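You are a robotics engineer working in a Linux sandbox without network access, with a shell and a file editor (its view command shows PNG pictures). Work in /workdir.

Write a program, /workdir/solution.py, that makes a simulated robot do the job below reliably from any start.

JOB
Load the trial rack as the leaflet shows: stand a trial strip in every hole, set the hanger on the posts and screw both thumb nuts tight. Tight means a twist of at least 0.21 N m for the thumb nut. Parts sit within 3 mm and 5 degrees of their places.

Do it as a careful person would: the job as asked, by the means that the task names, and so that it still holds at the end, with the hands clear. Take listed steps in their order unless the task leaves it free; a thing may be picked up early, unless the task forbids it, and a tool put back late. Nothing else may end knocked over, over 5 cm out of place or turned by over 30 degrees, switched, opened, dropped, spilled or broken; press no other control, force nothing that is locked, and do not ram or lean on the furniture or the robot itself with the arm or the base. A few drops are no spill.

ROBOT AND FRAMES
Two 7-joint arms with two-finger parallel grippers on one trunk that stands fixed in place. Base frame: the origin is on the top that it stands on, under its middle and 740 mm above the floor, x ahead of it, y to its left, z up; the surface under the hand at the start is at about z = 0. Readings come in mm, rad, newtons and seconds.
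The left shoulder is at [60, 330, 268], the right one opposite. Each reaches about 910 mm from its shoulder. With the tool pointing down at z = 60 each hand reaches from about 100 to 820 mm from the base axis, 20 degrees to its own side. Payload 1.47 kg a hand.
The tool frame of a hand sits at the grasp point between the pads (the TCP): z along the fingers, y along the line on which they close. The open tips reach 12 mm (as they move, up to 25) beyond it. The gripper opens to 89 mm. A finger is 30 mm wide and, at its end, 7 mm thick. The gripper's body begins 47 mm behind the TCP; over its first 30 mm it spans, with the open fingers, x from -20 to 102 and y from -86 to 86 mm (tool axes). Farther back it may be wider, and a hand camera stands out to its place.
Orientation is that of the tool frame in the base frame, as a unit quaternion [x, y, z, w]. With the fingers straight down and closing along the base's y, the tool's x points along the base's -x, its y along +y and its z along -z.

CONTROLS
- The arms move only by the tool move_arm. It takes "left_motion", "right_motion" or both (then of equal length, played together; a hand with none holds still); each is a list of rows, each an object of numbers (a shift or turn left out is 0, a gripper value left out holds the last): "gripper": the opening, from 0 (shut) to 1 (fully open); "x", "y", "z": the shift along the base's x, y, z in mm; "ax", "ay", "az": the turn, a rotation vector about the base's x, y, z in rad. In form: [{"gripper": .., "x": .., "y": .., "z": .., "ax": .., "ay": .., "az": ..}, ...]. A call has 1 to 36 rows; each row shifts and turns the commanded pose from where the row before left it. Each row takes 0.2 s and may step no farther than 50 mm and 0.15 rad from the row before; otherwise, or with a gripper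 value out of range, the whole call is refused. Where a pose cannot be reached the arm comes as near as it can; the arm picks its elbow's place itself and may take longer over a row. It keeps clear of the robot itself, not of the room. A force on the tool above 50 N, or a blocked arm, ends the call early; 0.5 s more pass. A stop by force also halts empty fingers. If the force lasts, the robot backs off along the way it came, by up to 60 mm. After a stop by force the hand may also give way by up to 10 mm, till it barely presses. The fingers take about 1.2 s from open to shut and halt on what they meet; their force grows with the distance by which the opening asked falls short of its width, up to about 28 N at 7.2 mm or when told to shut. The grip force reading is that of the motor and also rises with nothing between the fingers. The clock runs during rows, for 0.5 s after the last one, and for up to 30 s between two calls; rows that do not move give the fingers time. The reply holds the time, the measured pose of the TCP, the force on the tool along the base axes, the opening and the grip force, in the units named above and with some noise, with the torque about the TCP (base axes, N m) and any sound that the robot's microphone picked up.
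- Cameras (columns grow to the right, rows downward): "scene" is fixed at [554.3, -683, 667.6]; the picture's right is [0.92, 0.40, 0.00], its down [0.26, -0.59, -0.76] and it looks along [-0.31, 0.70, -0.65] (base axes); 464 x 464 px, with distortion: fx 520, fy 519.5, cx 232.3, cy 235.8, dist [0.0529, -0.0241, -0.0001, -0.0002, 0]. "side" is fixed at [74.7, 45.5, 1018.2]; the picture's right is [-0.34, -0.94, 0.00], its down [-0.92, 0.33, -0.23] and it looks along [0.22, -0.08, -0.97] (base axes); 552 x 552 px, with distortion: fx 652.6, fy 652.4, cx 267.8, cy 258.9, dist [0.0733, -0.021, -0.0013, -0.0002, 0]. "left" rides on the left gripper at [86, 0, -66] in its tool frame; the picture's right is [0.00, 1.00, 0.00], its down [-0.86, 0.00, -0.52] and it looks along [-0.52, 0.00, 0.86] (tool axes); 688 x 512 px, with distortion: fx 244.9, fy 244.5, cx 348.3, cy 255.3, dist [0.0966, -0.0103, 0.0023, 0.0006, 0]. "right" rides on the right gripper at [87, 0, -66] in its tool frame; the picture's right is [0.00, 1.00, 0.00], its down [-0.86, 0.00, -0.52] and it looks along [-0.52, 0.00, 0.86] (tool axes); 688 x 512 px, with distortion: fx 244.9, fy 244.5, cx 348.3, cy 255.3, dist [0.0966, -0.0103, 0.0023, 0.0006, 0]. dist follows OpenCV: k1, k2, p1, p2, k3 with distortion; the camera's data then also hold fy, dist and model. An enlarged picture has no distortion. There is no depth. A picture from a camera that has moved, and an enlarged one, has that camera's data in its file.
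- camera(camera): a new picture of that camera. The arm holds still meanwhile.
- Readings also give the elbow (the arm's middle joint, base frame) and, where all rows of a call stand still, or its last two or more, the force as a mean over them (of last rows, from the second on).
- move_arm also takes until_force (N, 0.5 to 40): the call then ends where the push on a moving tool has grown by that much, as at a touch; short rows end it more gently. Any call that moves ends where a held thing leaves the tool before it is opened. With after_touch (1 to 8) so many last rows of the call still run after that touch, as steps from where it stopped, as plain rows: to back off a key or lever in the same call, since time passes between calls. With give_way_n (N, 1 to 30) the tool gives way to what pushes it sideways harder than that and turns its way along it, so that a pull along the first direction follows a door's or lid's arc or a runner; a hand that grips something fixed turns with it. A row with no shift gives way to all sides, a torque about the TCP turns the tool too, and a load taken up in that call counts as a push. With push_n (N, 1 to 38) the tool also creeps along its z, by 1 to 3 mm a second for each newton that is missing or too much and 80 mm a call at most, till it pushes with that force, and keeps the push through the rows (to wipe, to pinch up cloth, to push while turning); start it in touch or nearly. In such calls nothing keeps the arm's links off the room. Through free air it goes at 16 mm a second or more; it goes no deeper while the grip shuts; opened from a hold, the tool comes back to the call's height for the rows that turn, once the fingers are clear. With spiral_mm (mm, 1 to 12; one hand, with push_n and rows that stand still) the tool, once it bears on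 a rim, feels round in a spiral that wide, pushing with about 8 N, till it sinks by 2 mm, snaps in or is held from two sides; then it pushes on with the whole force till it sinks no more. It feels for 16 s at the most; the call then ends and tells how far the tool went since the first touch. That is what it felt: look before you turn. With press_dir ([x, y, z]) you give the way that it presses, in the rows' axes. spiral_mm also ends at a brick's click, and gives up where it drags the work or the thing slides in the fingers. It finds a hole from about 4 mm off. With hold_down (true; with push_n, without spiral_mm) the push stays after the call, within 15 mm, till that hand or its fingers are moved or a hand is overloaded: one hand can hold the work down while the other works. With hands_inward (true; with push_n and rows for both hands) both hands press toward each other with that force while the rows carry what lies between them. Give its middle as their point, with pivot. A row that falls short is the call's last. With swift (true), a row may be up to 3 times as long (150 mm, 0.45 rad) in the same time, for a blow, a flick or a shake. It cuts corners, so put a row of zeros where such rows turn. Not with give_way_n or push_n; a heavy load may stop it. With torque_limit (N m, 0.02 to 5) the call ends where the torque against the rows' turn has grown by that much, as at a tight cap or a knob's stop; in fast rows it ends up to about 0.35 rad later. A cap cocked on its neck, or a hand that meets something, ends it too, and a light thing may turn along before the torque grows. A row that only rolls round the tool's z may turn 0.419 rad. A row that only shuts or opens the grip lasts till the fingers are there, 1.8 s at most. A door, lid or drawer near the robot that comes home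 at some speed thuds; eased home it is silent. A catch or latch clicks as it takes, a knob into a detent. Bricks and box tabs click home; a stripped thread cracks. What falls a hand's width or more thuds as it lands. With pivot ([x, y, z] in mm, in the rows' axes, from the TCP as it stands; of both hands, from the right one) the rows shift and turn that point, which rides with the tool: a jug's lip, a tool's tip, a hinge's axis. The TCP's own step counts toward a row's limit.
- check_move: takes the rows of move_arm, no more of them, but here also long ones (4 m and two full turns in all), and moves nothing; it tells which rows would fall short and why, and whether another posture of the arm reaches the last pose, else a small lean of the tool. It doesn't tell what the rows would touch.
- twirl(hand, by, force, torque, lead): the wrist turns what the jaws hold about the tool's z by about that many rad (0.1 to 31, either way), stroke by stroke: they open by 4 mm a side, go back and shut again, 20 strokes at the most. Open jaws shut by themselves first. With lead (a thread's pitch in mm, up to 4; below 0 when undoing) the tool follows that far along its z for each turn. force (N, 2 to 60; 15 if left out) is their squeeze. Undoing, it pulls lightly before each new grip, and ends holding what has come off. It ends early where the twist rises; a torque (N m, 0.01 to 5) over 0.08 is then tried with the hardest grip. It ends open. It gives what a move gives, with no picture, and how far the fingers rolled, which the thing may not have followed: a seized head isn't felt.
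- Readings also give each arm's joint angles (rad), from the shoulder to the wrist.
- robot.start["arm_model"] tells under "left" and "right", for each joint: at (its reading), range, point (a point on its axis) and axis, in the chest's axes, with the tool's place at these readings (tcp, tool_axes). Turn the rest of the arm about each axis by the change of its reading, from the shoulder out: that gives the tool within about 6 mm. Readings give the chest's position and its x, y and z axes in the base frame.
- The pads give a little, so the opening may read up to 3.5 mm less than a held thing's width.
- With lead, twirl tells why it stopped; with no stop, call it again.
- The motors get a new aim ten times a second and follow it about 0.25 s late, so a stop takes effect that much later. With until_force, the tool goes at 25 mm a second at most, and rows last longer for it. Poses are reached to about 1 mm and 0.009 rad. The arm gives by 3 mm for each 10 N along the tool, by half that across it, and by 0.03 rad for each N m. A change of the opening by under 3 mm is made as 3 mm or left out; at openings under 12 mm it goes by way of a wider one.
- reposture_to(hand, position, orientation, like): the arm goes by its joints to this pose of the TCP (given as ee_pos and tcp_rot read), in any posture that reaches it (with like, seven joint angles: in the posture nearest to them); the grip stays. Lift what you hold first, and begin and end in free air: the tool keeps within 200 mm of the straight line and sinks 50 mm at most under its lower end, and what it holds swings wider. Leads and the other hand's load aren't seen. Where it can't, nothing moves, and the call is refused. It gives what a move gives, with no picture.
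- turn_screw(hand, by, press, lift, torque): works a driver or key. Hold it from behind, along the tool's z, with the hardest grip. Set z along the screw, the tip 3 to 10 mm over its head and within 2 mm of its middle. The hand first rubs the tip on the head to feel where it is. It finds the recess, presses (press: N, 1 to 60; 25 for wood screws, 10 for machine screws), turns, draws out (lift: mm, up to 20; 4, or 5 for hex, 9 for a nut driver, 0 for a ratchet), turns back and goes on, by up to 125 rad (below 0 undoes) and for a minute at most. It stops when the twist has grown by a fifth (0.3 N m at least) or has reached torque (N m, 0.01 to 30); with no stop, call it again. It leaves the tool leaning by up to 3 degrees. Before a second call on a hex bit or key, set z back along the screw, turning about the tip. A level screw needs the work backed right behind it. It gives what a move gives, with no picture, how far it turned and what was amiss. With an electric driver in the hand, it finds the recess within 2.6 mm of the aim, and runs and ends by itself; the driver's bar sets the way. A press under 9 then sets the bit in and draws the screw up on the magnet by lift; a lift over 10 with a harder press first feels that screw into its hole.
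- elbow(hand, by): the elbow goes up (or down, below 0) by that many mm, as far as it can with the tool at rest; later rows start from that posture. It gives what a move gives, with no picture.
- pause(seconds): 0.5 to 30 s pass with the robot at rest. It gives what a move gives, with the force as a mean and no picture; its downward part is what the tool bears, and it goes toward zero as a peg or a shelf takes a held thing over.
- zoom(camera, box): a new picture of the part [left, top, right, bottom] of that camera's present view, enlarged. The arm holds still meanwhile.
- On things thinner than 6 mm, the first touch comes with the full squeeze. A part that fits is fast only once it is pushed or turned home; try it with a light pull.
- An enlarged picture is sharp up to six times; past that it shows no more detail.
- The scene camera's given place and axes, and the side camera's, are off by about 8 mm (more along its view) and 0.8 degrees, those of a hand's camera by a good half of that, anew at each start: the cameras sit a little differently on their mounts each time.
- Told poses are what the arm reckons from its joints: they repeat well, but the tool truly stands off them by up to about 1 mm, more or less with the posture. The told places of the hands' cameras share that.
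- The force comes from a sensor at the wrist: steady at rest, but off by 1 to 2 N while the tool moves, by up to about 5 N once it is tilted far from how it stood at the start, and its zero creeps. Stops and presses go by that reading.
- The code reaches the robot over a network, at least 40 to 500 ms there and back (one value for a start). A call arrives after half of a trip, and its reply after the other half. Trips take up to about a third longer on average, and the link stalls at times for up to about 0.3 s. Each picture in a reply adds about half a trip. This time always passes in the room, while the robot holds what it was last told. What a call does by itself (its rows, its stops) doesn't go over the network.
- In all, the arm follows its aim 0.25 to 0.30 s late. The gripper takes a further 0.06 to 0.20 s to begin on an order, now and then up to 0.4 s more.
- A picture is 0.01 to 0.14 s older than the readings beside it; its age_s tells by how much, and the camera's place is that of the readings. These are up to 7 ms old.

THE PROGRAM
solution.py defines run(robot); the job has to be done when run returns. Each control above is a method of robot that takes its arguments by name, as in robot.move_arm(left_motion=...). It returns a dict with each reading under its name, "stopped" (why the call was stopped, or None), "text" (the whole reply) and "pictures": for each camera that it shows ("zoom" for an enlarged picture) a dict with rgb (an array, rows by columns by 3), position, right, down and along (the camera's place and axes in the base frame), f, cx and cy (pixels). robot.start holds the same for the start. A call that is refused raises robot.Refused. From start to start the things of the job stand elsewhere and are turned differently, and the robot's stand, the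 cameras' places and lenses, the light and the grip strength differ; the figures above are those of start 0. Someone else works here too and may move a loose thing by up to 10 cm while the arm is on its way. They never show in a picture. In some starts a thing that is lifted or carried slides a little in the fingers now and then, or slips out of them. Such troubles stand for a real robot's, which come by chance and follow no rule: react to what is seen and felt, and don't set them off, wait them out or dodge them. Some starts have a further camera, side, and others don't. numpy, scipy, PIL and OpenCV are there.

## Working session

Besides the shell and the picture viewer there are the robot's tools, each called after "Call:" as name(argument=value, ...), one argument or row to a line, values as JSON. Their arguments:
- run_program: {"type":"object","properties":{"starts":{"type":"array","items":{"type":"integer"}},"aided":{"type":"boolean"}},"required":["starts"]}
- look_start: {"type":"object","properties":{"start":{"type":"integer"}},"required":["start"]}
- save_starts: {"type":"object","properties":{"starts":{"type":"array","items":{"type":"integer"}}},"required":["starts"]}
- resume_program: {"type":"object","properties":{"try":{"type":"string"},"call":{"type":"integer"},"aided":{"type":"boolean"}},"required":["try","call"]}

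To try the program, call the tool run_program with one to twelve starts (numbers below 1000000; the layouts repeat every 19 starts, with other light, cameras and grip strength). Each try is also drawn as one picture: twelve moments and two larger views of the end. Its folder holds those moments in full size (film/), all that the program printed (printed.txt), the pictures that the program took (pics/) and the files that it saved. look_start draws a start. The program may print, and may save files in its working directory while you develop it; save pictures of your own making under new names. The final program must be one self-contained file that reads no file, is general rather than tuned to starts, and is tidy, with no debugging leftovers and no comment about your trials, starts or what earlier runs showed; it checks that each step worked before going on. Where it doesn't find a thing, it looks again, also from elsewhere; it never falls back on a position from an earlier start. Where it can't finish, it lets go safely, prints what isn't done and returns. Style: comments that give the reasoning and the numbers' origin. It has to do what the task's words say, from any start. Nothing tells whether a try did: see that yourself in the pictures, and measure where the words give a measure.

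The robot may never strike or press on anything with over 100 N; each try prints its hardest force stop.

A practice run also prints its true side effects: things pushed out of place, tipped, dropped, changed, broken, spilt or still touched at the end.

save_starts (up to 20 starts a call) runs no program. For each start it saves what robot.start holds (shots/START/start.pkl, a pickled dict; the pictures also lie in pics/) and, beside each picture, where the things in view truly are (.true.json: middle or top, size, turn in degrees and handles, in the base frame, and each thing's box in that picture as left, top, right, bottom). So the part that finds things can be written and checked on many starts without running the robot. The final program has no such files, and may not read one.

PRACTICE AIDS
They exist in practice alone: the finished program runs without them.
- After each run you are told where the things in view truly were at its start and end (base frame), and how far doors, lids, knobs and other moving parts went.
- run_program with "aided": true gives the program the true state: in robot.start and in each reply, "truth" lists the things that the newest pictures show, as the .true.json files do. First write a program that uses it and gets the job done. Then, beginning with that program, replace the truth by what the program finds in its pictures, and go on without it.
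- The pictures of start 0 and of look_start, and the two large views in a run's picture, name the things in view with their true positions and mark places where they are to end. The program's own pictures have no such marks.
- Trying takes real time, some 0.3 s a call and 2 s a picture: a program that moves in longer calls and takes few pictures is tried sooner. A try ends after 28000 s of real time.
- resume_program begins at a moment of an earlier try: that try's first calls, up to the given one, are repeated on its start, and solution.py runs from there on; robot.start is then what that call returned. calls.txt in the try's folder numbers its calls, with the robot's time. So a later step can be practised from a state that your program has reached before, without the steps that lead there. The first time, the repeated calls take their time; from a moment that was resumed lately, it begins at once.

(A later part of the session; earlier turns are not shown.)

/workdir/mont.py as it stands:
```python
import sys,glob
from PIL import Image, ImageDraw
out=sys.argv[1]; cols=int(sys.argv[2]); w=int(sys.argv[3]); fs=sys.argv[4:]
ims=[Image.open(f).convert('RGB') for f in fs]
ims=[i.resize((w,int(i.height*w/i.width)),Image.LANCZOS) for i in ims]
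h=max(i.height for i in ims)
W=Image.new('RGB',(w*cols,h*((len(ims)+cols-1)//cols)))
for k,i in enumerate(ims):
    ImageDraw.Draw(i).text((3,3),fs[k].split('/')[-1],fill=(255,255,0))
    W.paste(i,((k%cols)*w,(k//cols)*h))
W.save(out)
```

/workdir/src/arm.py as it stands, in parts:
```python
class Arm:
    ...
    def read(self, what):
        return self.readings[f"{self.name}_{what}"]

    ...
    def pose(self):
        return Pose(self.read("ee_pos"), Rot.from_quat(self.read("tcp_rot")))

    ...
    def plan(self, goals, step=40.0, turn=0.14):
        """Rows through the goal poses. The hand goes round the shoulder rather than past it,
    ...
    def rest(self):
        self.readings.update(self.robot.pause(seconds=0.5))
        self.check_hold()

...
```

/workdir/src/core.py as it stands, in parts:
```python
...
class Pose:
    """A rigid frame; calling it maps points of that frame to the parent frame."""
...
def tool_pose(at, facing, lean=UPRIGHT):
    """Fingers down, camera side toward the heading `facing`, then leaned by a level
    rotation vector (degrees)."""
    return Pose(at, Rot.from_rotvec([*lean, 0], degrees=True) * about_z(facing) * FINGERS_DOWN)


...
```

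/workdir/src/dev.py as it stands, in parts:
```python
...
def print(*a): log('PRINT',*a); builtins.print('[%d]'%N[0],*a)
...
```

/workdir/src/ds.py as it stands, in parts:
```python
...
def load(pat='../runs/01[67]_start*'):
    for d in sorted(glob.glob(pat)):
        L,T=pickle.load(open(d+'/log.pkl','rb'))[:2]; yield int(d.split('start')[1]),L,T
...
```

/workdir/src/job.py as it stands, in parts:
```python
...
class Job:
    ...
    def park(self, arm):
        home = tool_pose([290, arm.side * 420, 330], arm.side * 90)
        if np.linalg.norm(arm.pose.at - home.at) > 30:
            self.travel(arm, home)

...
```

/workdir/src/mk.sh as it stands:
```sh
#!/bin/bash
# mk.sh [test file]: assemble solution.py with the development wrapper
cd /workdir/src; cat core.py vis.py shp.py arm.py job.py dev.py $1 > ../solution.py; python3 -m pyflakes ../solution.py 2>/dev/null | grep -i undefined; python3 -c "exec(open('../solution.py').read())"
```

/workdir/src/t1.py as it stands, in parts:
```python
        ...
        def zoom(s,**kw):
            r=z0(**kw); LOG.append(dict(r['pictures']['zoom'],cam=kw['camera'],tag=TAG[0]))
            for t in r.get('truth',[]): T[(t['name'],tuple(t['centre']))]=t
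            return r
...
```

```bash
cd /workdir/runs; grep -n "leads" 018_start22/log.txt | head -3| cut -c1-330; grep "check" 018_start22/log.txt | tail -2; echo; awk '/stand_strip/{f=1} f' 018_start22/log.txt | head -62 | sed 's/<stand_strip//' | cut -c1-170
```

```text
57:      leads strip [[267, -207, 10], [377, 262, 10], [338, 260, 10], [309, 257, 10], [282, 254, 10], [240, 258, 10]]
58:      leads hanger []
59:      leads nut [[187, 123, 14]]
87 check left ok
158 check left ok

47 84 L move<travel<park<pick_up [289.7 420.  328.8] 90.0 [-0.2 -0.1] F 0.0 0.0 -0.1 Tz 0.0 op 88.8 q7 1.522 
48 check right ok
49 86 R move<travel<pick_up [ 266.7 -206.5  198.6] -93.0 [-0.2  0. ] F 0.2 -0.2 0.3 Tz 0.0 op 20.1 q7 1.82 
50 87 R rest<look<measure<pick_up [ 267.  -207.3  198.7] -93.1 [0.2 0.1] F 0.2 0.3 0.1 Tz 0.0 op 20.1 q7 1.817 
51 ZOOM 14 right look<measure<pick_up
      fit strip [ 264.05 -207.06   12.67] yaw 87.1 d [-0.33  0.4   2.67  0.    0.    0.09] share 0.96
52 89 R move<pick_up [ 263.8 -206.5   87.1] -93.1 [-0.3  0. ] F 0.4 0.1 -0.2 Tz 0.0 op 20.1 q7 1.815 
53 90 R rest<look<measure<pick_up [ 263.8 -206.4   86.8] -93.1 [-0.2 -0.1] F 0.0 0.2 0.0 Tz 0.0 op 20.1 q7 1.813 
54 ZOOM 15 right look<measure<pick_up
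      fit strip [ 264.12 -207.33   13.79] yaw 86.9 d [-0.27 -0.08  1.12  0.    0.   -0.09] share 0.91
55 91 R move<pick_up [ 263.9 -207.2   83.2] -93.1 [-0.2  0. ] F 0.0 0.0 -0.1 Tz 0.0 op 20.1 q7 1.812 
56 94 R feel<pick_up [ 264.7 -206.7   32.1] -92.9 [ 0.2 -0. ] F 0.3 0.2 0.1 Tz 0.0 op 20.1 q7 1.801 
57 95 R grip<pick_up [ 264.7 -206.6   32.1] -92.9 [ 0.1 -0.1] F 0.2 0.2 -0.1 Tz 0.0 op 4.3 q7 1.801 
58 100 R move<hand_over [ 330.  -210.8  200.6] -90.0 [90.  -0.2] F 0.4 0.5 0.2 Tz -0.01 op 4.3 q7 0.34 
59 101 R rest<look<hand_over [ 329.5 -210.3  200.5] -90.2 [90.  -0.2] F 0.2 0.2 0.3 Tz -0.04 op 4.3 q7 0.342 
60 ZOOM 16 right look<hand_over
      T trial strip (329.0, -193.0, 199.0) -31.0 90
61 106 L move<travel<hand_over [ 329.  -191.6  297.2] 90.2 [ 0.1 -0.1] F -0.3 0.1 -0.3 Tz 0.01 op 22.4 q7 2.742 
62 107 L rest<look<hand_over [ 329.  -191.3  297.3] 90.1 [-0.1  0.1] F 0.0 -0.2 -0.1 Tz 0.0 op 22.4 q7 2.74 
63 ZOOM 17 left look<hand_over
64 108 L move<hand_over [ 329.  -191.8  251.7] 90.1 [-0.   0.2] F 0.0 -0.4 -0.1 Tz 0.0 op 22.4 q7 2.744 
65 110 L grip<hand_over [ 329.2 -191.5  251.2] 90.1 [ 0. -0.] F 1.1 -0.2 -0.1 Tz 0.01 op 4.3 q7 2.744 
66 111 R grip<hand_over [ 329.5 -210.3  200.3] -90.0 [90.  0.] F 0.3 0.5 0.2 Tz -0.02 op 20.1 q7 0.342 
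67 112 R move<hand_over [ 329.  -270.8  200.6] -90.2 [90.  -0.4] F 0.3 0.3 0.4 Tz -0.03 op 20.1 q7 0.302 
68 115 R move<travel<park [ 290.  -419.8  330.3] -90.2 [-0.1  0.4] F 0.1 0.0 0.1 Tz 0.0 op 20.1 q7 1.272 
69 117 L move<travel<sight<seat [353.1  -3.1 215. ] 90.1 [-0.1  0.1] F -0.4 -0.3 0.2 Tz 0.0 op 4.3 q7 2.405 
70 118 L rest<look<sight<seat [353.   -3.4 215. ] 90.0 [-0.1  0.1] F -0.2 0.0 -0.1 Tz 0.0 op 4.3 q7 2.405 
71 ZOOM 18 left look<sight<seat
      T trial strip (353.0, -4.0, 163.0) -70.0 90
      fit rack [353.19  29.55  60.  ] yaw 0.1 d [ 0.03 -0.1   0.    0.    0.    0.01] share 0.52
      fit strip [352.13  -2.42 199.  ] yaw -118.0 d [0.   0.85 0.   0.   1.01 0.5 ] share 0.84
72 120 L move<settle<seat [364.8 -25.7 161. ] 90.0 [ 1.2 -0.9] F -0.2 -0.1 0.0 Tz 0.0 op 4.3 q7 2.482 
73 121 L rest<settle<seat [364.9 -25.6 161.3] 90.2 [ 1.1 -0.8] F -0.3 -0.1 0.0 Tz 0.0 op 4.3 q7 2.48 
74 122 L move<settle<seat [364.9 -25.4 161. ] 90.2 [ 0.7 -0.7] F 0.2 -0.1 0.0 Tz 0.01 op 4.3 q7 2.471 
75 123 L rest<settle<seat [364.9 -25.3 161.2] 90.2 [ 0.7 -0.7] F 0.1 -0.1 -0.2 Tz 0.01 op 4.3 q7 2.471 
76 124 L move<settle<seat [365.5 -25.8 160.6] 90.2 [ 0.9 -0.2] F 0.0 0.1 -0.1 Tz 0.0 op 4.3 q7 2.466 
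77 125 L rest<settle<seat [365.4 -25.8 160.6] 90.2 [ 0.9 -0.2] F -0.2 0.0 -0.1 Tz 0.0 op 4.3 q7 2.466 
78 127 L move<settle<seat [365.1 -25.8 160.5] 89.5 [ 1.5 -0.3] F -0.1 -0.2 0.1 Tz 0.01 op 4.3 q7 2.468 
79 128 L rest<settle<seat [365.1 -25.8 160.6] 89.6 [ 1.4 -0.4] F -0.2 -0.2 -0.1 Tz 0.01 op 4.3 q7 2.468 
80 129 L move<settle<seat [365.  -25.3 161.3] 90.2 [ 0.8 -0.6] F -0.3 -0.3 -0.1 Tz 0.01 op 4.3 q7 2.471 
81 131 L feel<seat [364.5 -26.6 153. ] 90.2 [ 0.8 -0.6] F -0.3 0.1 0.0 Tz 0.01 op 4.3 q7 2.477 
82 135 L feel<seat [365.2 -25.3 112.4] 90.1 [ 1.1 -0.5] F -0.4 0.2 3.1 Tz 0.0 op 4.3 q7 2.499 
83 136 L grip [364.8 -24.8 110.3] 90.2 [ 1.3 -0.2] F 0.0 -0.1 -0.1 Tz 0.0 op 12.9 q7 2.494 
84 137 L move [364.2 -25.  195.8] 90.2 [ 1.2 -0.1] F 0.1 -0.3 -0.3 Tz -0.01 op 12.9 q7 2.457 
85 138 L rest<look [364.3 -25.  195.4] 90.2 [ 1.3 -0.2] F 0.0 -0.3 -0.1 Tz 0.0 op 12.9 q7 2.457 
86 ZOOM 19 left look
      T trial strip (366.0, -25.0, 60.0) 90.0 90
87 check left ok
88 141 L move<travel<pick_up [377.4 262.2 198.4] 92.9 [ 0.1 -0.1] F -0.1 0.1 0.0 Tz 0.0 op 20.1 q7 1.904 
89 142 L rest<look<measure<pick_up [377.5 261.7 198.5] 93.0 [ 0.  -0.2] F -0.1 -0.3 -0.1 Tz 0.01 op 20.1 q7 1.904 
90 ZOOM 20 left look<measure<pick_up
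      fit strip [382.04 265.91  12.99] yaw 93.1 d [-0.08  0.49  2.99  0.    0.    0.08] share 1.00
91 144 L move<pick_up [381.6 266.5  87.3] 93.0 [-0.   0.2] F -0.6 0.1 0.2 Tz 0.0 op 20.1 q7 1.866 
92 145 L rest<look<measure<pick_up [381.6 266.7  87.5] 93.0 [ 0.1 -0.1] F -0.2 -0.1 0.0 Tz 0.0 op 20.1 q7 1.866 
93 ZOOM 21 left look<measure<pick_up
      fit strip [382.19 265.16  13.42] yaw 93.0 d [-0.76 -0.1   0.43  0.    0.    0.  ] share 1.00
94 146 L move<pick_up [382.6 264.9  82.4] 93.0 [ 0. -0.] F 0.0 -0.1 -0.1 Tz 0.0 op 20.1 q7 1.866 
95 149 L feel<pick_up [382.1 264.7  32.2] 92.9 [ 0.1 -0.1] F 0.0 -0.1 0.2 Tz 0.01 op 20.1 q7 1.833 
96 150 L grip<pick_up [382.1 265.   32.2] 93.0 [ 0.1 -0.1] F -0.1 -0.3 -0.2 Tz 0.0 op 4.3 q7 1.831 
97 154 L move<hand_over [330.5 219.  199.9] 90.0 [-90.    0.2] F -0.3 -0.3 -0.3 Tz 0.08 op 4.3 q7 0.782 
98 155 L rest<look<hand_over [330.4 218.9 199.8] 89.9 [-90.1   0.3] F -0.4 -0.4 -0.2 Tz 0.09 op 4.3 q7 0.78 
99 ZOOM 22 left look<hand_over
```

```bash
cd /workdir/runs; awk '$1==213{f=1} f' 018_start29/log.txt | grep -v "move<\|rest<look" | awk '/rest<settle/{l=$0;next} l{print l;l=""} {print}' | head -34 | sed 's/<seat//' | cut -c1-140; echo ....; awk '/set_hanger|hanger \[2/{f=1} f' 018_start27/log.txt | awk '$1==228{f=1} f' | grep -v "move<\|rest<look\| grip " | awk '/rest<settle/{l=$0;next} l{print l;l=""} {print}' | awk '/ turn /{n++; if(n>4&&n<22)next} {print}' | head -75| sed 's/<seat//' | cut -c1-140
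```

```text
214 ZOOM 38 right look<sight<stand_strip
      T trial strip (356.0, 28.0, 163.0) -27.0 90
      T trial strip (366.0, 47.0, 60.0) 39.0 90
      T trial strip (366.0, 25.0, 60.0) 38.0 90
      fit rack [355.77  80.2   60.  ] yaw 0.1 d [-0.12 -0.08  0.    0.    0.   -0.01] share 0.69
      fit strip [356.02  24.8  199.03] yaw 88.1 d [ 0.   -0.18  0.   -0.    0.35  0.05] share 0.65
222 312 R rest<settle<stand_strip [344.3  17.5 159.9] -89.9 [-11.7   0.6] F 0.1 0.1 -0.3 Tz 0.01 op 4.4 q7 2.627 
224 315 R feel<stand_strip [345.   18.9 155.8] -89.8 [-11.6   1.2] F 0.2 -0.2 0.2 Tz 0.01 op 4.4 q7 2.625 STOP stopped in row 5 (right hand)
225 316 R rest<feel<stand_strip [344.7  17.8 155.8] -89.8 [-11.5   1.1] F 0.1 -0.1 0.3 Tz 0.0 op 4.4 q7 2.623 
229 ZOOM 39 right look<sight<stand_strip
      T trial strip (356.0, 28.0, 163.0) -68.0 90
      T trial strip (366.0, 47.0, 60.0) 49.0 90
      T trial strip (366.0, 25.0, 60.0) 48.0 90
      fit rack [355.83  80.24  60.  ] yaw 0.1 d [ 0.06  0.05  0.    0.    0.   -0.01] share 0.68
      fit strip [356.2   24.35 199.58] yaw 85.1 d [ 0.   -0.02  0.    0.    0.09 -0.14] share 0.65
237 329 R rest<settle<stand_strip [345.2  17.5 159.6] -89.9 [-11.7   1. ] F 0.1 0.0 0.1 Tz 0.01 op 4.4 q7 2.621 
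239 332 R feel<stand_strip [344.4  17.2 155.7] -90.0 [-11.2   0.8] F -0.2 0.4 0.4 Tz 0.02 op 4.4 q7 2.623 STOP stopped in row 6 (right hand)
240 333 R rest<feel<stand_strip [344.4  17.2 155.7] -90.0 [-11.2   0.8] F 0.1 -0.1 0.1 Tz 0.01 op 4.4 q7 2.623 
244 ZOOM 40 right look<sight<stand_strip
      T trial strip (355.0, 27.0, 163.0) 33.0 90
      T trial strip (366.0, 47.0, 60.0) 43.0 90
      T trial strip (366.0, 25.0, 60.0) 43.0 90
      fit rack [355.92  80.21  60.  ] yaw 0.1 d [ 0.09 -0.04  0.    0.    0.    0.02] share 0.68
      fit strip [355.53  23.89 199.66] yaw 86.5 d [ 0.    0.02  0.   -0.   -0.52  0.04] share 0.62
250 343 R rest<settle<stand_strip [345.   16.5 159. ] -90.2 [-11.1   0.9] F 0.3 -0.2 -0.4 Tz 0.0 op 4.4 q7 2.618 
251 344 R feel<stand_strip [345.3  16.6 155.7] -90.2 [-11.1   0.9] F -0.1 -0.1 0.4 Tz 0.02 op 4.4 q7 2.621 STOP stopped in row 4 (right hand
252 345 R rest<feel<stand_strip [345.3  16.7 155.7] -90.2 [-11.1   0.9] F 0.0 -0.2 0.0 Tz 0.0 op 4.4 q7 2.621 
256 ZOOM 41 right look<sight<stand_strip
      T trial strip (356.0, 28.0, 162.0) -98.0 90
      T trial strip (366.0, 47.0, 60.0) 36.0 90
      T trial strip (366.0, 25.0, 60.0) 36.0 90
      fit rack [356.07  80.29  60.  ] yaw 0.1 d [ 0.15  0.08  0.    0.    0.   -0.02] share 0.69
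      fit strip [356.45  24.29 199.6 ] yaw 84.8 d [ 0.    0.33  0.   -0.    0.12  0.07] share 0.62
264 358 R rest<settle<stand_strip [345.5  16.3 160.1] -89.9 [-11.2   1. ] F -0.1 0.3 0.1 Tz 0.01 op 4.4 q7 2.613 
....
230 ZOOM 49 left look<measure<pick_up<set_hanger
      fit hanger [235.81  30.16   2.17] yaw 92.3 d [-0.56 -0.64  4.68  0.    0.   -0.75] share 0.97
232 397 L feel<pick_up<set_hanger [235.8  30.8  87.2] 2.1 [-0.   0.1] F -0.1 -0.1 0.0 Tz 0.01 op 40.1 q7 1.051 
233 398 L grip<pick_up<set_hanger [235.9  30.7  87.5] 2.1 [-0.   0.1] F 0.1 -0.4 0.4 Tz 0.04 op 16.0 q7 1.051 
236 ZOOM 50 left look<sight<set_hanger
      T rack hanger (354.0, 30.0, 217.0) -90.0 0
      fit rack [356.48  30.48  60.  ] yaw 0.4 d [ 0.47 -0.17  0.    0.    0.   -0.01] share 0.76
      fit hanger [355.46  30.79 153.31] yaw 90.4 d [ 0.89 -0.03  0.33 -0.57 -0.08  0.01] share 0.68
238 406 L rest<settle<set_hanger [357.6  30.5 222. ] 0.2 [-0.3  0.8] F 0.1 0.0 -2.1 Tz 0.0 op 16.0 q7 0.785 
239 408 L feel<set_hanger [357.5  30.5 214. ] 0.2 [0.1 0.6] F -0.1 -0.2 -2.1 Tz 0.0 op 16.0 q7 0.794 
240 410 L feel<set_hanger [357.6  30.4 199.9] 0.2 [-0.2  0.9] F 0.1 -0.5 -0.8 Tz 0.02 op 16.0 q7 0.785 
241 412 L grip<set_hanger [357.7  30.7 198.6] 0.2 [-0.2  0.8] F -0.1 -0.2 0.0 Tz 0.0 op 35.5 q7 0.785 
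244 ZOOM 51 left look<set_hanger
      T trial strip (344.0, -35.0, 60.0) 89.0 92
      T trial strip (365.0, -3.0, 60.0) -138.0 90
      T trial strip (366.0, -26.0, 60.0) -137.0 90
      T rack hanger (356.0, 30.0, 178.0) -90.0 0
245 check left ok
248 ZOOM 52 left look<measure<pick_up<screw_nut
      fit nut [209.59 194.17  10.53] yaw 0.0 d [-0.41  0.17 -3.47  0.    0.    0.  ] share 1.00
251 ZOOM 53 left look<measure<pick_up<screw_nut
      fit nut [209.48 194.12  12.35] yaw -0.0 d [-0.11 -1.04  1.82  0.    0.   -0.  ] share 1.00
253 426 L feel<pick_up<screw_nut [210.  193.9  25.1] -30.0 [-0.2  0.3] F -0.2 -0.1 0.1 Tz 0.01 op 43.5 q7 0.55 
254 428 L grip<pick_up<screw_nut [210.  193.9  25.2] -30.0 [-0.3  0.2] F -0.3 -0.1 0.8 Tz 0.0 op 26.8 q7 0.55 
257 ZOOM 54 left look<sight<screw_nut
      T thumb nut (357.0, -63.0, 156.0) -165.0 1
      fit nut [358.12 -60.12 161.67] yaw -59.3 d [-1.29  2.07  0.    0.    0.    0.  ] share 0.88
265 444 L rest<settle<screw_nut [356.1 -65.2 161.2] -89.9 [0.5 0. ] F -0.1 -0.2 -0.4 Tz 0.0 op 26.8 q7 -0.754 
267 447 L feel<screw_nut [356.  -65.2 155.2] -89.7 [-0.2 -0.1] F 0.2 -0.2 0.3 Tz 0.0 op 26.8 q7 -0.757 STOP stopped in row 6 (left hand): th
268 448 L rest<feel<screw_nut [356.  -65.2 155.2] -89.7 [-0.2 -0.1] F 0.0 -0.2 0.1 Tz 0.0 op 26.8 q7 -0.757 
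272 ZOOM 55 left look<sight<screw_nut
      T trial strip (365.0, -3.0, 60.0) 47.0 90
      T trial strip (366.0, -26.0, 60.0) 46.0 90
      T thumb nut (357.0, -63.0, 157.0) -165.0 0
      fit nut [357.96 -62.19 163.8 ] yaw -59.7 d [ 1.53 -1.1   0.    0.    0.    0.  ] share 0.83
280 462 L rest<settle<screw_nut [355.9 -63.5 159.2] -89.7 [0.2 0.1] F 0.0 -0.3 -0.6 Tz 0.0 op 26.8 q7 -0.749 
281 464 L feel<screw_nut [355.9 -63.2 154.1] -89.2 [-0.2  0.4] F -0.1 -0.2 -0.4 Tz 0.0 op 26.8 q7 -0.754 STOP stopped in row 6 (left hand): 
282 465 L rest<feel<screw_nut [355.9 -63.3 154.3] -89.2 [-0.3  0.3] F -0.4 -0.1 -0.5 Tz 0.01 op 26.8 q7 -0.754 
286 ZOOM 56 left look<sight<screw_nut
      T trial strip (366.0, -3.0, 60.0) 179.0 90
      T trial strip (366.0, -26.0, 60.0) -180.0 90
      T thumb nut (357.0, -63.0, 156.0) -165.0 0
      fit nut [357.8  -63.82 164.4 ] yaw -59.7 d [ 0.96 -1.02  0.    0.    0.    0.  ] share 0.75
294 479 L rest<settle<screw_nut [356.8 -62.  158.3] -89.7 [-0.2 -0.3] F -0.1 -0.2 -0.6 Tz 0.0 op 26.8 q7 -0.744 
296 482 L feel<screw_nut [357.9 -62.5 155.1] -89.7 [0.1 0.1] F -0.1 0.3 0.5 Tz 0.01 op 26.8 q7 -0.754 STOP stopped in row 6 (left hand): the
297 484 L rest<feel<screw_nut [357.9 -62.5 155.1] -89.7 [-0.   0.2] F 0.0 0.0 0.1 Tz 0.01 op 26.8 q7 -0.754 
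301 ZOOM 57 left look<sight<screw_nut
      T trial strip (366.0, -3.0, 60.0) 17.0 90
      T trial strip (366.0, -26.0, 60.0) 16.0 90
      T thumb nut (357.0, -63.0, 157.0) -164.0 0
      fit nut [358.02 -62.23 163.8 ] yaw -59.7 d [-0.5   0.87  0.    0.    0.    0.  ] share 0.83
309 497 L rest<settle<screw_nut [356.3 -61.5 158.8] -89.8 [-0.2 -0.2] F 0.1 -0.3 -0.5 Tz 0.01 op 26.8 q7 -0.74 
311 500 L feel<screw_nut [356.2 -61.9 155.1] -89.4 [-0.   0.3] F 0.1 0.0 0.4 Tz 0.0 op 26.8 q7 -0.74 STOP stopped in row 5 (left hand): the 
312 502 L rest<feel<screw_nut [356.2 -62.  155.1] -89.4 [-0.   0.3] F 0.1 0.0 -0.1 Tz 0.0 op 26.8 q7 -0.74 
316 ZOOM 58 left look<sight<screw_nut
      T trial strip (366.0, -3.0, 60.0) 27.0 90
      T trial strip (366.0, -26.0, 60.0) 27.0 90
      T thumb nut (357.0, -63.0, 156.0) -164.0 1
      fit nut [357.41 -62.53 163.5 ] yaw -59.8 d [-0.11 -0.2   0.    0.    0.    0.  ] share 0.79
324 516 L rest<settle<screw_nut [355.7 -61.6 159.4] -89.8 [ 0.2 -0.4] F 0.1 -0.2 -0.6 Tz 0.01 op 26.8 q7 -0.724 
326 519 L feel<screw_nut [355.1 -62.6 150.8] -89.8 [-0.2 -0.1] F 0.1 -0.3 -0.7 Tz 0.01 op 26.8 q7 -0.74 
327 520 L feel<screw_nut [355.5 -61.6 146. ] -89.4 [-0.2 -0. ] F -0.3 -1.0 0.4 Tz -0.02 op 26.0 q7 -0.738 STOP stopped in row 3 (left hand):
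328 522 L rest<feel<screw_nut [355.5 -61.6 146. ] -89.4 [-0.2 -0. ] F -0.1 -0.4 0.3 Tz -0.02 op 26.0 q7 -0.738 
329 523 L grip<screw_nut [355.5 -61.5 145.9] -89.4 [-0.2 -0. ] F 0.0 -0.1 0.1 Tz 0.0 op 36.9 q7 -0.738 
337 536 L rest<settle<screw_nut [356.9 -62.1 143. ] 40.0 [-0.2 -0.1] F 0.1 -0.1 -0.1 Tz 0.0 op 36.9 q7 1.438 
339 539 L grip<screw_nut [356.3 -62.3 142.8] 40.6 [-0.   0.1] F -2.2 1.6 1.2 Tz 0.02 op 26.8 q7 1.449 
340 546 L turn<screw_nut [355.8 -61.8 142.2] 147.1 [0.  0.1] F -2.9 2.4 -0.1 Tz 0.03 op 26.0 q7 -2.84 
341 548 L grip<screw_nut [355.6 -61.8 142.1] 147.0 [0.  0.1] F 0.4 -0.4 -0.3 Tz 0.0 op 36.9 q7 -2.855 
342 551 L turn<screw_nut [357.1 -62.5 142.8] 41.1 [-0.2 -0.1] F -0.1 -0.4 -0.2 Tz 0.01 op 36.9 q7 1.506 
343 552 L grip<screw_nut [356.4 -62.  142.7] 40.9 [-0.   0.1] F -1.7 1.6 0.5 Tz 0.01 op 27.6 q7 1.504 
344 559 L turn<screw_nut [357.  -62.2 142.3] 147.4 [-0.   0.3] F -2.1 1.3 -0.3 Tz 0.04 op 27.6 q7 -2.838 
345 561 L grip<screw_nut [357.5 -62.5 143.5] 147.4 [-0.3 -0.2] F -0.1 -0.2 -0.2 Tz 0.0 op 36.5 q7 -2.834 
346 564 L turn<screw_nut [356.8 -62.9 143.4] 40.9 [-0.2 -0.1] F 0.0 -0.3 -0.7 Tz 0.01 op 36.5 q7 1.491 
347 565 L grip<screw_nut [356.5 -62.  142.9] 40.9 [-0.1 -0. ] F -1.6 1.5 0.3 Tz 0.0 op 27.2 q7 1.492 
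348 574 L turn<screw_nut [356.6 -62.6 142.2] 147.5 [-0.1  0. ] F -1.2 0.4 -0.2 Tz 0.02 op 26.0 q7 -2.827 
```

```bash
cd /workdir/src; cat > t3.py <<'E'
def test(robot):
    job = Job(robot); a=job.arms[0]; job.park(job.arms[1]); D=[]
    cmd=[a.pose]
    def play(rows,tag,**k):
        for r in rows: cmd[0]=Pose(cmd[0].at+[r.get(q,0) for q in 'xyz'],Rot.from_rotvec([r.get('a'+q,0) for q in 'xyz'])*cmd[0].rot)
        a.play(rows,**k); e=a.pose([0,0,95])-cmd[0]([0,0,95]); a.rest()
        D.append((tag,cmd[0].at[2],e,a.pose([0,0,95])-cmd[0]([0,0,95]),(a.pose.rot*cmd[0].rot.inv()).as_rotvec(degrees=True),a.read('joint angles')))
    play(a.plan([tool_pose([365,-25,240],90)]),'go')
    for rep in range(2):
        for k in range(10): play([{'z':-1.5}],'step')
        play([{'z':15}],'up')
    for rep in range(4):
        play([{'z':-1.5}]*5,'feel',until_force=3); play([{'z':12.5},{},{'z':-5}],'updown')
    for rep in range(5): play([{'z':5},{},{'z':-5}],'same')
    for rep in range(4): play([{}]*10,'still')
    for k in range(8): play([{'z':-1.5,'x':.3}],'stepx')
    pickle.dump(D,open('d.pkl','wb'))
E
./mk.sh t3.py
```

```text
(no output)
```

Call:
run_program(
  starts=[22],
  aided=true,
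)

```text
start 22: the program ran to its end; ended at 121 s after 97 calls; force stops 0; side effects: none; picture: runs/019_start22/film.png
truly, at the start (base frame, mm): trial strip middle [248.0, 264.0, 14.0], turned -91.0 degrees; trial strip middle [289.0, 259.0, 14.0], turned -98.0 degrees; trial strip middle [316.0, 262.0, 14.0], turned -89.0 degrees; trial strip middle [344.0, 265.0, 14.0], turned -84.0 degrees; trial strip middle [384.0, 267.0, 14.0], turned -87.0 degrees; trial strip middle [423.0, 260.0, 14.0], turned -94.0 degrees; trial strip middle [452.0, 270.0, 14.0], turned -85.0 degrees; trial strip middle [265.0, -208.0, 14.0], turned -93.0 degrees; trial strip middle [299.0, -208.0, 14.0], turned -93.0 degrees; trial strip middle [333.0, -205.0, 14.0], turned -89.0 degrees; trial strip middle [362.0, -204.0, 14.0], turned -99.0 degrees; trial strip middle [401.0, -203.0, 14.0], turned -95.0 degrees; trial strip middle [435.0, -203.0, 14.0], turned -90.0 degrees; rack hanger middle [188.0, -34.0, 66.0], turned -140.0 degrees; thumb nut middle [474.0, 5.0, 7.0], turned 77.0 degrees; thumb nut middle [194.0, 128.0, 7.0], turned 123.0 degrees
truly, at the end (base frame, mm): trial strip middle [248.0, 264.0, 14.0], turned -91.0 degrees; trial strip middle [289.0, 259.0, 14.0], turned -98.0 degrees; trial strip middle [316.0, 262.0, 14.0], turned -89.0 degrees; trial strip middle [344.0, 265.0, 14.0], turned -84.0 degrees; trial strip middle [384.0, 267.0, 14.0], turned -87.0 degrees; trial strip middle [423.0, 260.0, 14.0], turned -94.0 degrees; trial strip middle [452.0, 270.0, 14.0], turned -85.0 degrees; trial strip middle [265.0, -208.0, 14.0], turned -93.0 degrees; trial strip middle [299.0, -208.0, 14.0], turned -93.0 degrees; trial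 strip middle [333.0, -205.0, 14.0], turned -89.0 degrees; trial strip middle [362.0, -204.0, 14.0], turned -99.0 degrees; trial strip middle [401.0, -203.0, 14.0], turned -95.0 degrees; trial strip middle [435.0, -203.0, 14.0], turned -90.0 degrees; rack hanger middle [188.0, -34.0, 66.0], turned -140.0 degrees; thumb nut middle [474.0, 5.0, 7.0], turned 77.0 degrees; thumb nut middle [194.0, 128.0, 7.0], turned 123.0 degrees
real 117 s
```

```bash
cd /workdir; python3 - <<'E'
import pickle,numpy as np
np.set_printoptions(precision=2,suppress=True,linewidth=200)
D=pickle.load(open('runs/019_start22/d.pkl','rb')); q0=np.array(D[0][5])
for t,z,e0,e,w,q in D: print(t,'%.1f'%z,e0[:2],e,w,np.round((q-q0)*1000).astype(int)); q0=np.array(q)
E
```

```text
go 240.0 [-1.07  0.24] [-0.97  0.27  1.6 ] [0.16 0.16 0.16] [0 0 0 0 0 0 0]
step 238.5 [-0.67  0.37] [-0.67  0.37  1.9 ] [0.16 0.16 0.16] [ 0  1  1  2  0 -4  0]
step 237.0 [-0.47  0.54] [-0.47  0.27  1.4 ] [0.16 0.16 0.16] [ 0  2  0  4  0 -5  0]
step 235.5 [-0.77 -0.03] [-0.77 -0.03  2.  ] [0.16 0.16 0.16] [ 0  0  0  1  0 -3  0]
step 234.0 [-0.47  0.07] [-0.47  0.17  1.5 ] [0.16 0.16 0.16] [ 0  2  0  6  0 -6  0]
step 232.5 [-0.57  0.54] [-0.47  0.17  1.9 ] [0.16 0.16 0.16] [ 0  2  0  1  0 -3  0]
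step 231.0 [-0.67  0.54] [-0.57  0.17  1.3 ] [0.16 0.16 0.16] [-2  1  0  4  0 -5  0]
step 229.5 [-0.37  0.24] [-0.27 -0.03  1.9 ] [0.16 0.16 0.16] [ 0  0  0  3  0 -2  0]
step 228.0 [-0.37  0.24] [-0.37 -0.03  1.3 ] [0.16 0.16 0.16] [ 0  2  0  4  0 -7  0]
step 226.5 [-0.57  0.07] [-0.57  0.07  1.8 ] [0.16 0.16 0.16] [ 0  0  0  2  0 -2  0]
step 225.0 [-0.27 -0.03] [-0.27  0.07  2.2 ] [0.16 0.16 0.16] [ 0  2  2  1  0 -3  0]
up 240.0 [0.13 0.77] [0.23 0.57 1.3 ] [0.16 0.16 0.16] [ -2 -11   0 -29   0  40  -2]
step 238.5 [0.23 0.37] [0.23 0.37 1.7 ] [0.16 0.16 0.16] [ 0  2  0  1  0 -4  0]
step 237.0 [0.23 0.17] [0.23 0.17 1.3 ] [0.16 0.16 0.16] [-1  0  0  6  0 -5  0]
step 235.5 [0.13 0.37] [0.13 0.37 1.9 ] [0.16 0.16 0.16] [ 0  2  2  1  0 -3  0]
step 234.0 [-0.67  0.84] [-0.57  0.37  1.3 ] [0.16 0.16 0.16] [ 0  0  0  7  0 -6  2]
step 232.5 [-0.57  0.84] [-0.57  0.57  1.7 ] [0.16 0.16 0.16] [ 0  0  0  2  0 -3  0]
step 231.0 [-0.47  0.84] [-0.37  0.57  2.  ] [0.16 0.16 0.16] [ 0  2  0  2  0 -3  0]
step 229.5 [-0.47  0.64] [-0.37  0.27  1.2 ] [0.16 0.16 0.16] [ 0  1  0  3  0 -6  0]
step 228.0 [-0.27  0.54] [-0.27  0.27  1.7 ] [0.16 0.16 0.16] [ 0  2  0  2  0 -3  0]
step 226.5 [-0.37  0.37] [-0.37  0.37  2.2 ] [0.16 0.16 0.16] [ 0  0  0  4  0 -4  0]
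step 225.0 [-0.17  0.44] [-0.17  0.17  1.6 ] [0.16 0.16 0.16] [ 0  3  2  3  0 -5  0]
up 240.0 [0.1 0. ] [-0.23  0.13  1.2 ] [0.08 0.08 0.08] [ -4 -15   1 -26   0  37   0]
feel 232.5 [-0.23  0.13] [-0.13  0.03  1.7 ] [0.08 0.08 0.08] [  0   5   0  14   0 -21   0]
updown 240.0 [-0.23  0.03] [-0.23  0.13  2.1 ] [0.08 0.08 0.08] [ -2  -5   4 -16   0  22   0]
feel 232.5 [-0.43  0.43] [-0.33  0.33  1.7 ] [0.08 0.08 0.08] [ -1   5   0  18   0 -22   0]
updown 240.0 [-0.23  0.13] [-0.33  0.23  1.7 ] [0.08 0.08 0.08] [ -2  -5   3 -18   0  22   0]
feel 232.5 [-0.23  0.03] [-0.23  0.03  1.6 ] [0.08 0.08 0.08] [ -2   5   0  16   0 -20   0]
updown 240.0 [-0.13  0.13] [-0.13  0.23  1.7 ] [0.08 0.08 0.08] [ -2  -5   4 -14   0  20   0]
feel 232.5 [-0.23  0.23] [-0.13  0.13  1.7 ] [0.08 0.08 0.08] [ -1   7   0  14   0 -20   0]
updown 240.0 [-0.33 -0.07] [-0.43 -0.07  1.9 ] [0.08 0.08 0.08] [ -2  -7   1 -16   0  20   0]
same 240.0 [-0.23 -0.17] [-0.33 -0.07  1.4 ] [0.08 0.08 0.08] [-2  2  2  2  0 -1  0]
same 240.0 [-0.23 -0.17] [-0.33 -0.17  1.8 ] [0.08 0.08 0.08] [ 0  0  2 -2  0  1  0]
same 240.0 [-0.43  0.13] [-0.53  0.23  1.8 ] [0.08 0.08 0.08] [-2 -2  2  2  0  0  0]
same 240.0 [-0.53  0.23] [-0.53  0.23  1.8 ] [0.08 0.08 0.08] [-1  0  0  0  0  0  0]
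same 240.0 [-0.33  0.13] [-0.43  0.13  1.7 ] [0.08 0.08 0.08] [-2  0  1  0  0 -1  0]
still 240.0 [-0.43  0.13] [-0.43  0.13  1.7 ] [0.08 0.08 0.08] [0 0 0 0 0 0 0]
still 240.0 [-0.43  0.13] [-0.43  0.13  1.7 ] [0.08 0.08 0.08] [0 0 0 0 0 0 0]
still 240.0 [-0.43  0.13] [-0.43  0.13  1.7 ] [0.08 0.08 0.08] [0 0 0 0 0 0 0]
still 240.0 [-0.43  0.13] [-0.43  0.13  1.7 ] [0.08 0.08 0.08] [0 0 0 0 0 0 0]
stepx 238.5 [-0.53  0.03] [-0.63  0.03  2.  ] [0.08 0.08 0.08] [ 0  0  0  2  0 -2  0]
stepx 237.0 [0.37 0.03] [ 0.27 -0.07  1.4 ] [0.08 0.08 0.08] [ 0  5  0  0  0 -5 -2]
stepx 235.5 [-0.13 -0.17] [-0.13 -0.17  2.  ] [0.08 0.08 0.08] [ 0  0  0  3  0 -4  0]
stepx 234.0 [-0.53 -0.27] [-0.43 -0.37  1.5 ] [0.08 0.08 0.08] [ 0  2  0  4  0 -5  0]
stepx 232.5 [-0.73  0.03] [-0.73 -0.07  1.9 ] [0.08 0.08 0.08] [ 0  2  0  1  0 -3  0]
stepx 231.0 [0.37 0.73] [0.27 0.63 1.5 ] [0.08 0.08 0.16] [-2  1 -1  4  0 -6 -4]
stepx 229.5 [-0.13  0.43] [-0.13  0.43  1.8 ] [0.08 0.08 0.16] [-2  2  1  2  0 -3  0]
stepx 228.0 [-0.13  0.53] [-0.13  0.43  1.  ] [0.08 0.08 0.16] [ 0  2  0  3  0 -5  0]
```

```bash
cd /workdir; cat > z.sh <<'E'
#!/bin/bash
# z.sh cols width run:idx ...
c=$1; w=$2; shift 2; fs=""
for a in "$@"; do r=${a%%:*}; for i in $(echo ${a##*:} | tr , ' '); do fs="$fs $(ls -v /workdir/runs/$r/pics/*zoom.png | sed -n "$((i+1))p")"; done; done
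python3 /workdir/mont.py /workdir/v/m1.png $c $w $fs
E
chmod +x z.sh; grep -A3 "ZOOM" runs/018_start27/log.txt | tail -12 | cut -c1-130 | grep -v "move<\|rest<"; grep "ZOOM.*right look<sight" -A5 runs/018_start29/log.txt | grep "ZOOM\|fit strip" | head -8; ./z.sh 4 400 018_start22:16,17,18,19 018_start29:30 018_start27:50,51,54,58,59,60,61
```

```text
      fit nut [455.17  89.05  30.31] yaw 0.0 d [15.82  3.14 19.7   0.    0.    0.  ] share 0.42
PRINT Trying again: the nut has moved.
476 check left ok
--
479 ZOOM 86 left look<measure<pick_up<screw_nut
      fit nut [436.24  85.68  10.54] yaw -0.0 d [-0.12  0.77 -0.07  0.    0.   -0.  ] share 1.00
482 ZOOM 87 left look<measure<pick_up<screw_nut
      fit nut [454.61  88.82  30.21] yaw 0.0 d [16.37  3.15 19.67  0.    0.    0.  ] share 0.33
PRINT Trying again: the nut has moved.
PRINT Traceback (most recent call last):
166 ZOOM 34 right look<sight<seat<stand_strip
      fit strip [356.54  24.4  198.8 ] yaw 86.3 d [ 0.   -0.02  0.    0.    9.94  0.79] share 0.65
174 ZOOM 35 right look<sight<seat<stand_strip
      fit strip [355.53  24.15 198.5 ] yaw 85.4 d [ 0.   -0.04 -0.    0.    2.05  0.09] share 0.68
189 ZOOM 36 right look<sight<seat<stand_strip
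      fit strip [356.51  24.02 200.26] yaw 84.0 d [ 0.    0.1   0.    0.   -0.69 -0.03] share 0.65
204 ZOOM 37 right look<sight<seat<stand_strip
      fit strip [355.46  24.58 200.32] yaw 85.4 d [ 0.    0.02  0.    0.   -0.23  0.07] share 0.62
```

View /workdir/v/m1.png

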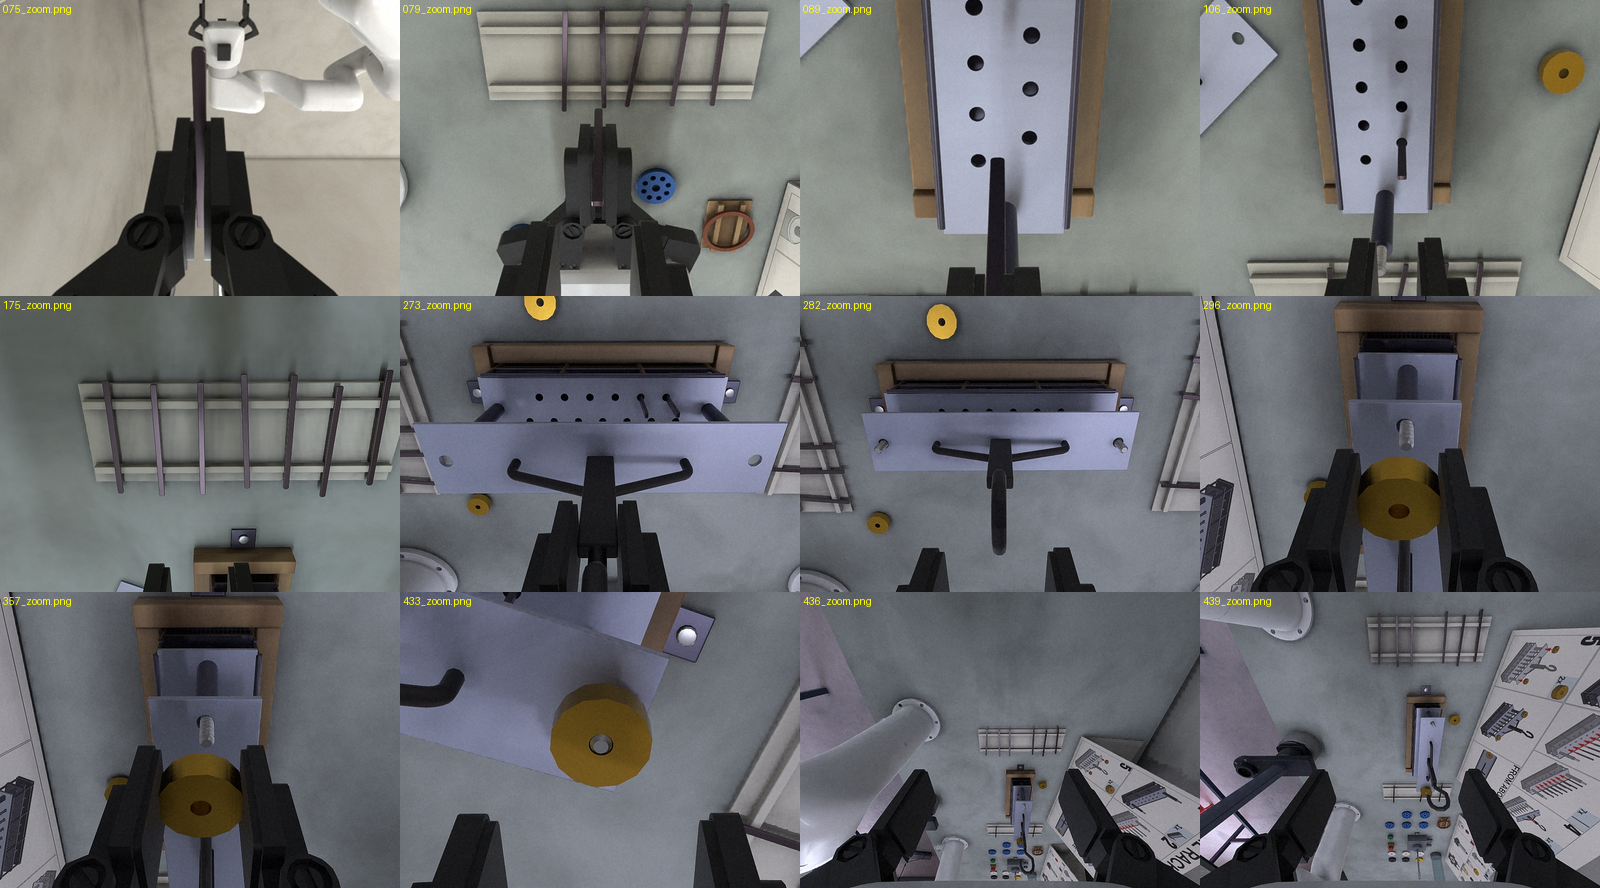

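```bash
cd /workdir; ./z.sh 3 500 018_start29:34,35 018_start27:87; awk '$1==160{f=1} f' runs/018_start29/log.txt | head -22 | cut -c1-140
```

```text
160 243 R grip<hand_over<stand_strip [330.5 249.9 252.5] -90.2 [ 0. -0.] F -0.7 -0.3 -0.2 Tz 0.01 op 4.4 q7 2.854 
161 244 L grip<hand_over<stand_strip [330.1 271.1 199.9] 89.9 [-89.9   0.1] F 0.2 0.5 -0.7 Tz -0.02 op 20.0 q7 0.232 
162 245 L move<hand_over<stand_strip [330.  330.6 200. ] 90.0 [-89.8  -0. ] F -0.1 0.4 -0.8 Tz 0.02 op 20.0 q7 0.136 
163 248 L move<travel<park<stand_strip [290.  420.5 330.4] 90.3 [-0.1 -0.1] F 0.0 0.5 -0.6 Tz 0.01 op 20.0 q7 1.417 
164 251 R move<travel<sight<seat<stand_strip [356.6  25.4 215. ] -90.2 [ 0. -0.] F 0.0 0.0 -0.1 Tz 0.0 op 4.4 q7 2.443 
165 252 R rest<look<sight<seat<stand_strip [356.6  25.4 214.8] -90.1 [0.  0.2] F 0.2 -0.1 0.0 Tz 0.0 op 4.4 q7 2.443 
166 ZOOM 34 right look<sight<seat<stand_strip
      T trial strip (356.0, 28.0, 163.0) -67.0 89
      fit rack [355.78  80.01  60.  ] yaw 0.1 d [-0.41 -0.43  0.    0.    0.   -0.01] share 0.64
      fit strip [356.54  24.4  198.8 ] yaw 86.3 d [ 0.   -0.02  0.    0.    9.94  0.79] share 0.65
167 253 R move<settle<seat<stand_strip [344.6  16.8 160.9] -89.6 [-9.9  0.8] F 0.2 0.3 -0.3 Tz 0.0 op 4.4 q7 2.601 
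168 254 R rest<settle<seat<stand_strip [345.1  16.5 160.9] -89.6 [-9.8  0.9] F 0.0 0.3 -0.4 Tz 0.01 op 4.4 q7 2.599 
169 256 R feel<seat<stand_strip [345.3  16.8 156. ] -89.6 [-9.8  0.9] F 0.4 0.2 0.1 Tz 0.0 op 4.4 q7 2.604 STOP stopped in row 5 (right hand
170 257 R rest<feel<seat<stand_strip [345.3  16.8 156. ] -89.6 [-9.8  0.9] F -0.1 0.3 0.0 Tz 0.01 op 4.4 q7 2.604 
171 257 R move<seat<stand_strip [345.   16.5 169.1] -89.6 [-9.8  0.9] F -0.1 -0.1 -0.3 Tz 0.01 op 4.4 q7 2.592 
172 259 R move<travel<sight<seat<stand_strip [355.5  25.5 213.9] -90.2 [-0.2 -0.1] F -0.2 -0.2 -0.2 Tz 0.0 op 4.4 q7 2.452 
173 260 R rest<look<sight<seat<stand_strip [355.6  25.3 213.9] -90.3 [-0.2  0. ] F -0.2 0.2 -0.1 Tz 0.01 op 4.4 q7 2.452 
174 ZOOM 35 right look<sight<seat<stand_strip
      T trial strip (355.0, 28.0, 162.0) -71.0 90
      T trial strip (366.0, 47.0, 60.0) 37.0 90
      T trial strip (366.0, 25.0, 60.0) 37.0 90
      fit rack [356.06  80.22  60.  ] yaw 0.1 d [0.28 0.21 0.   0.   0.   0.  ] share 0.70
```

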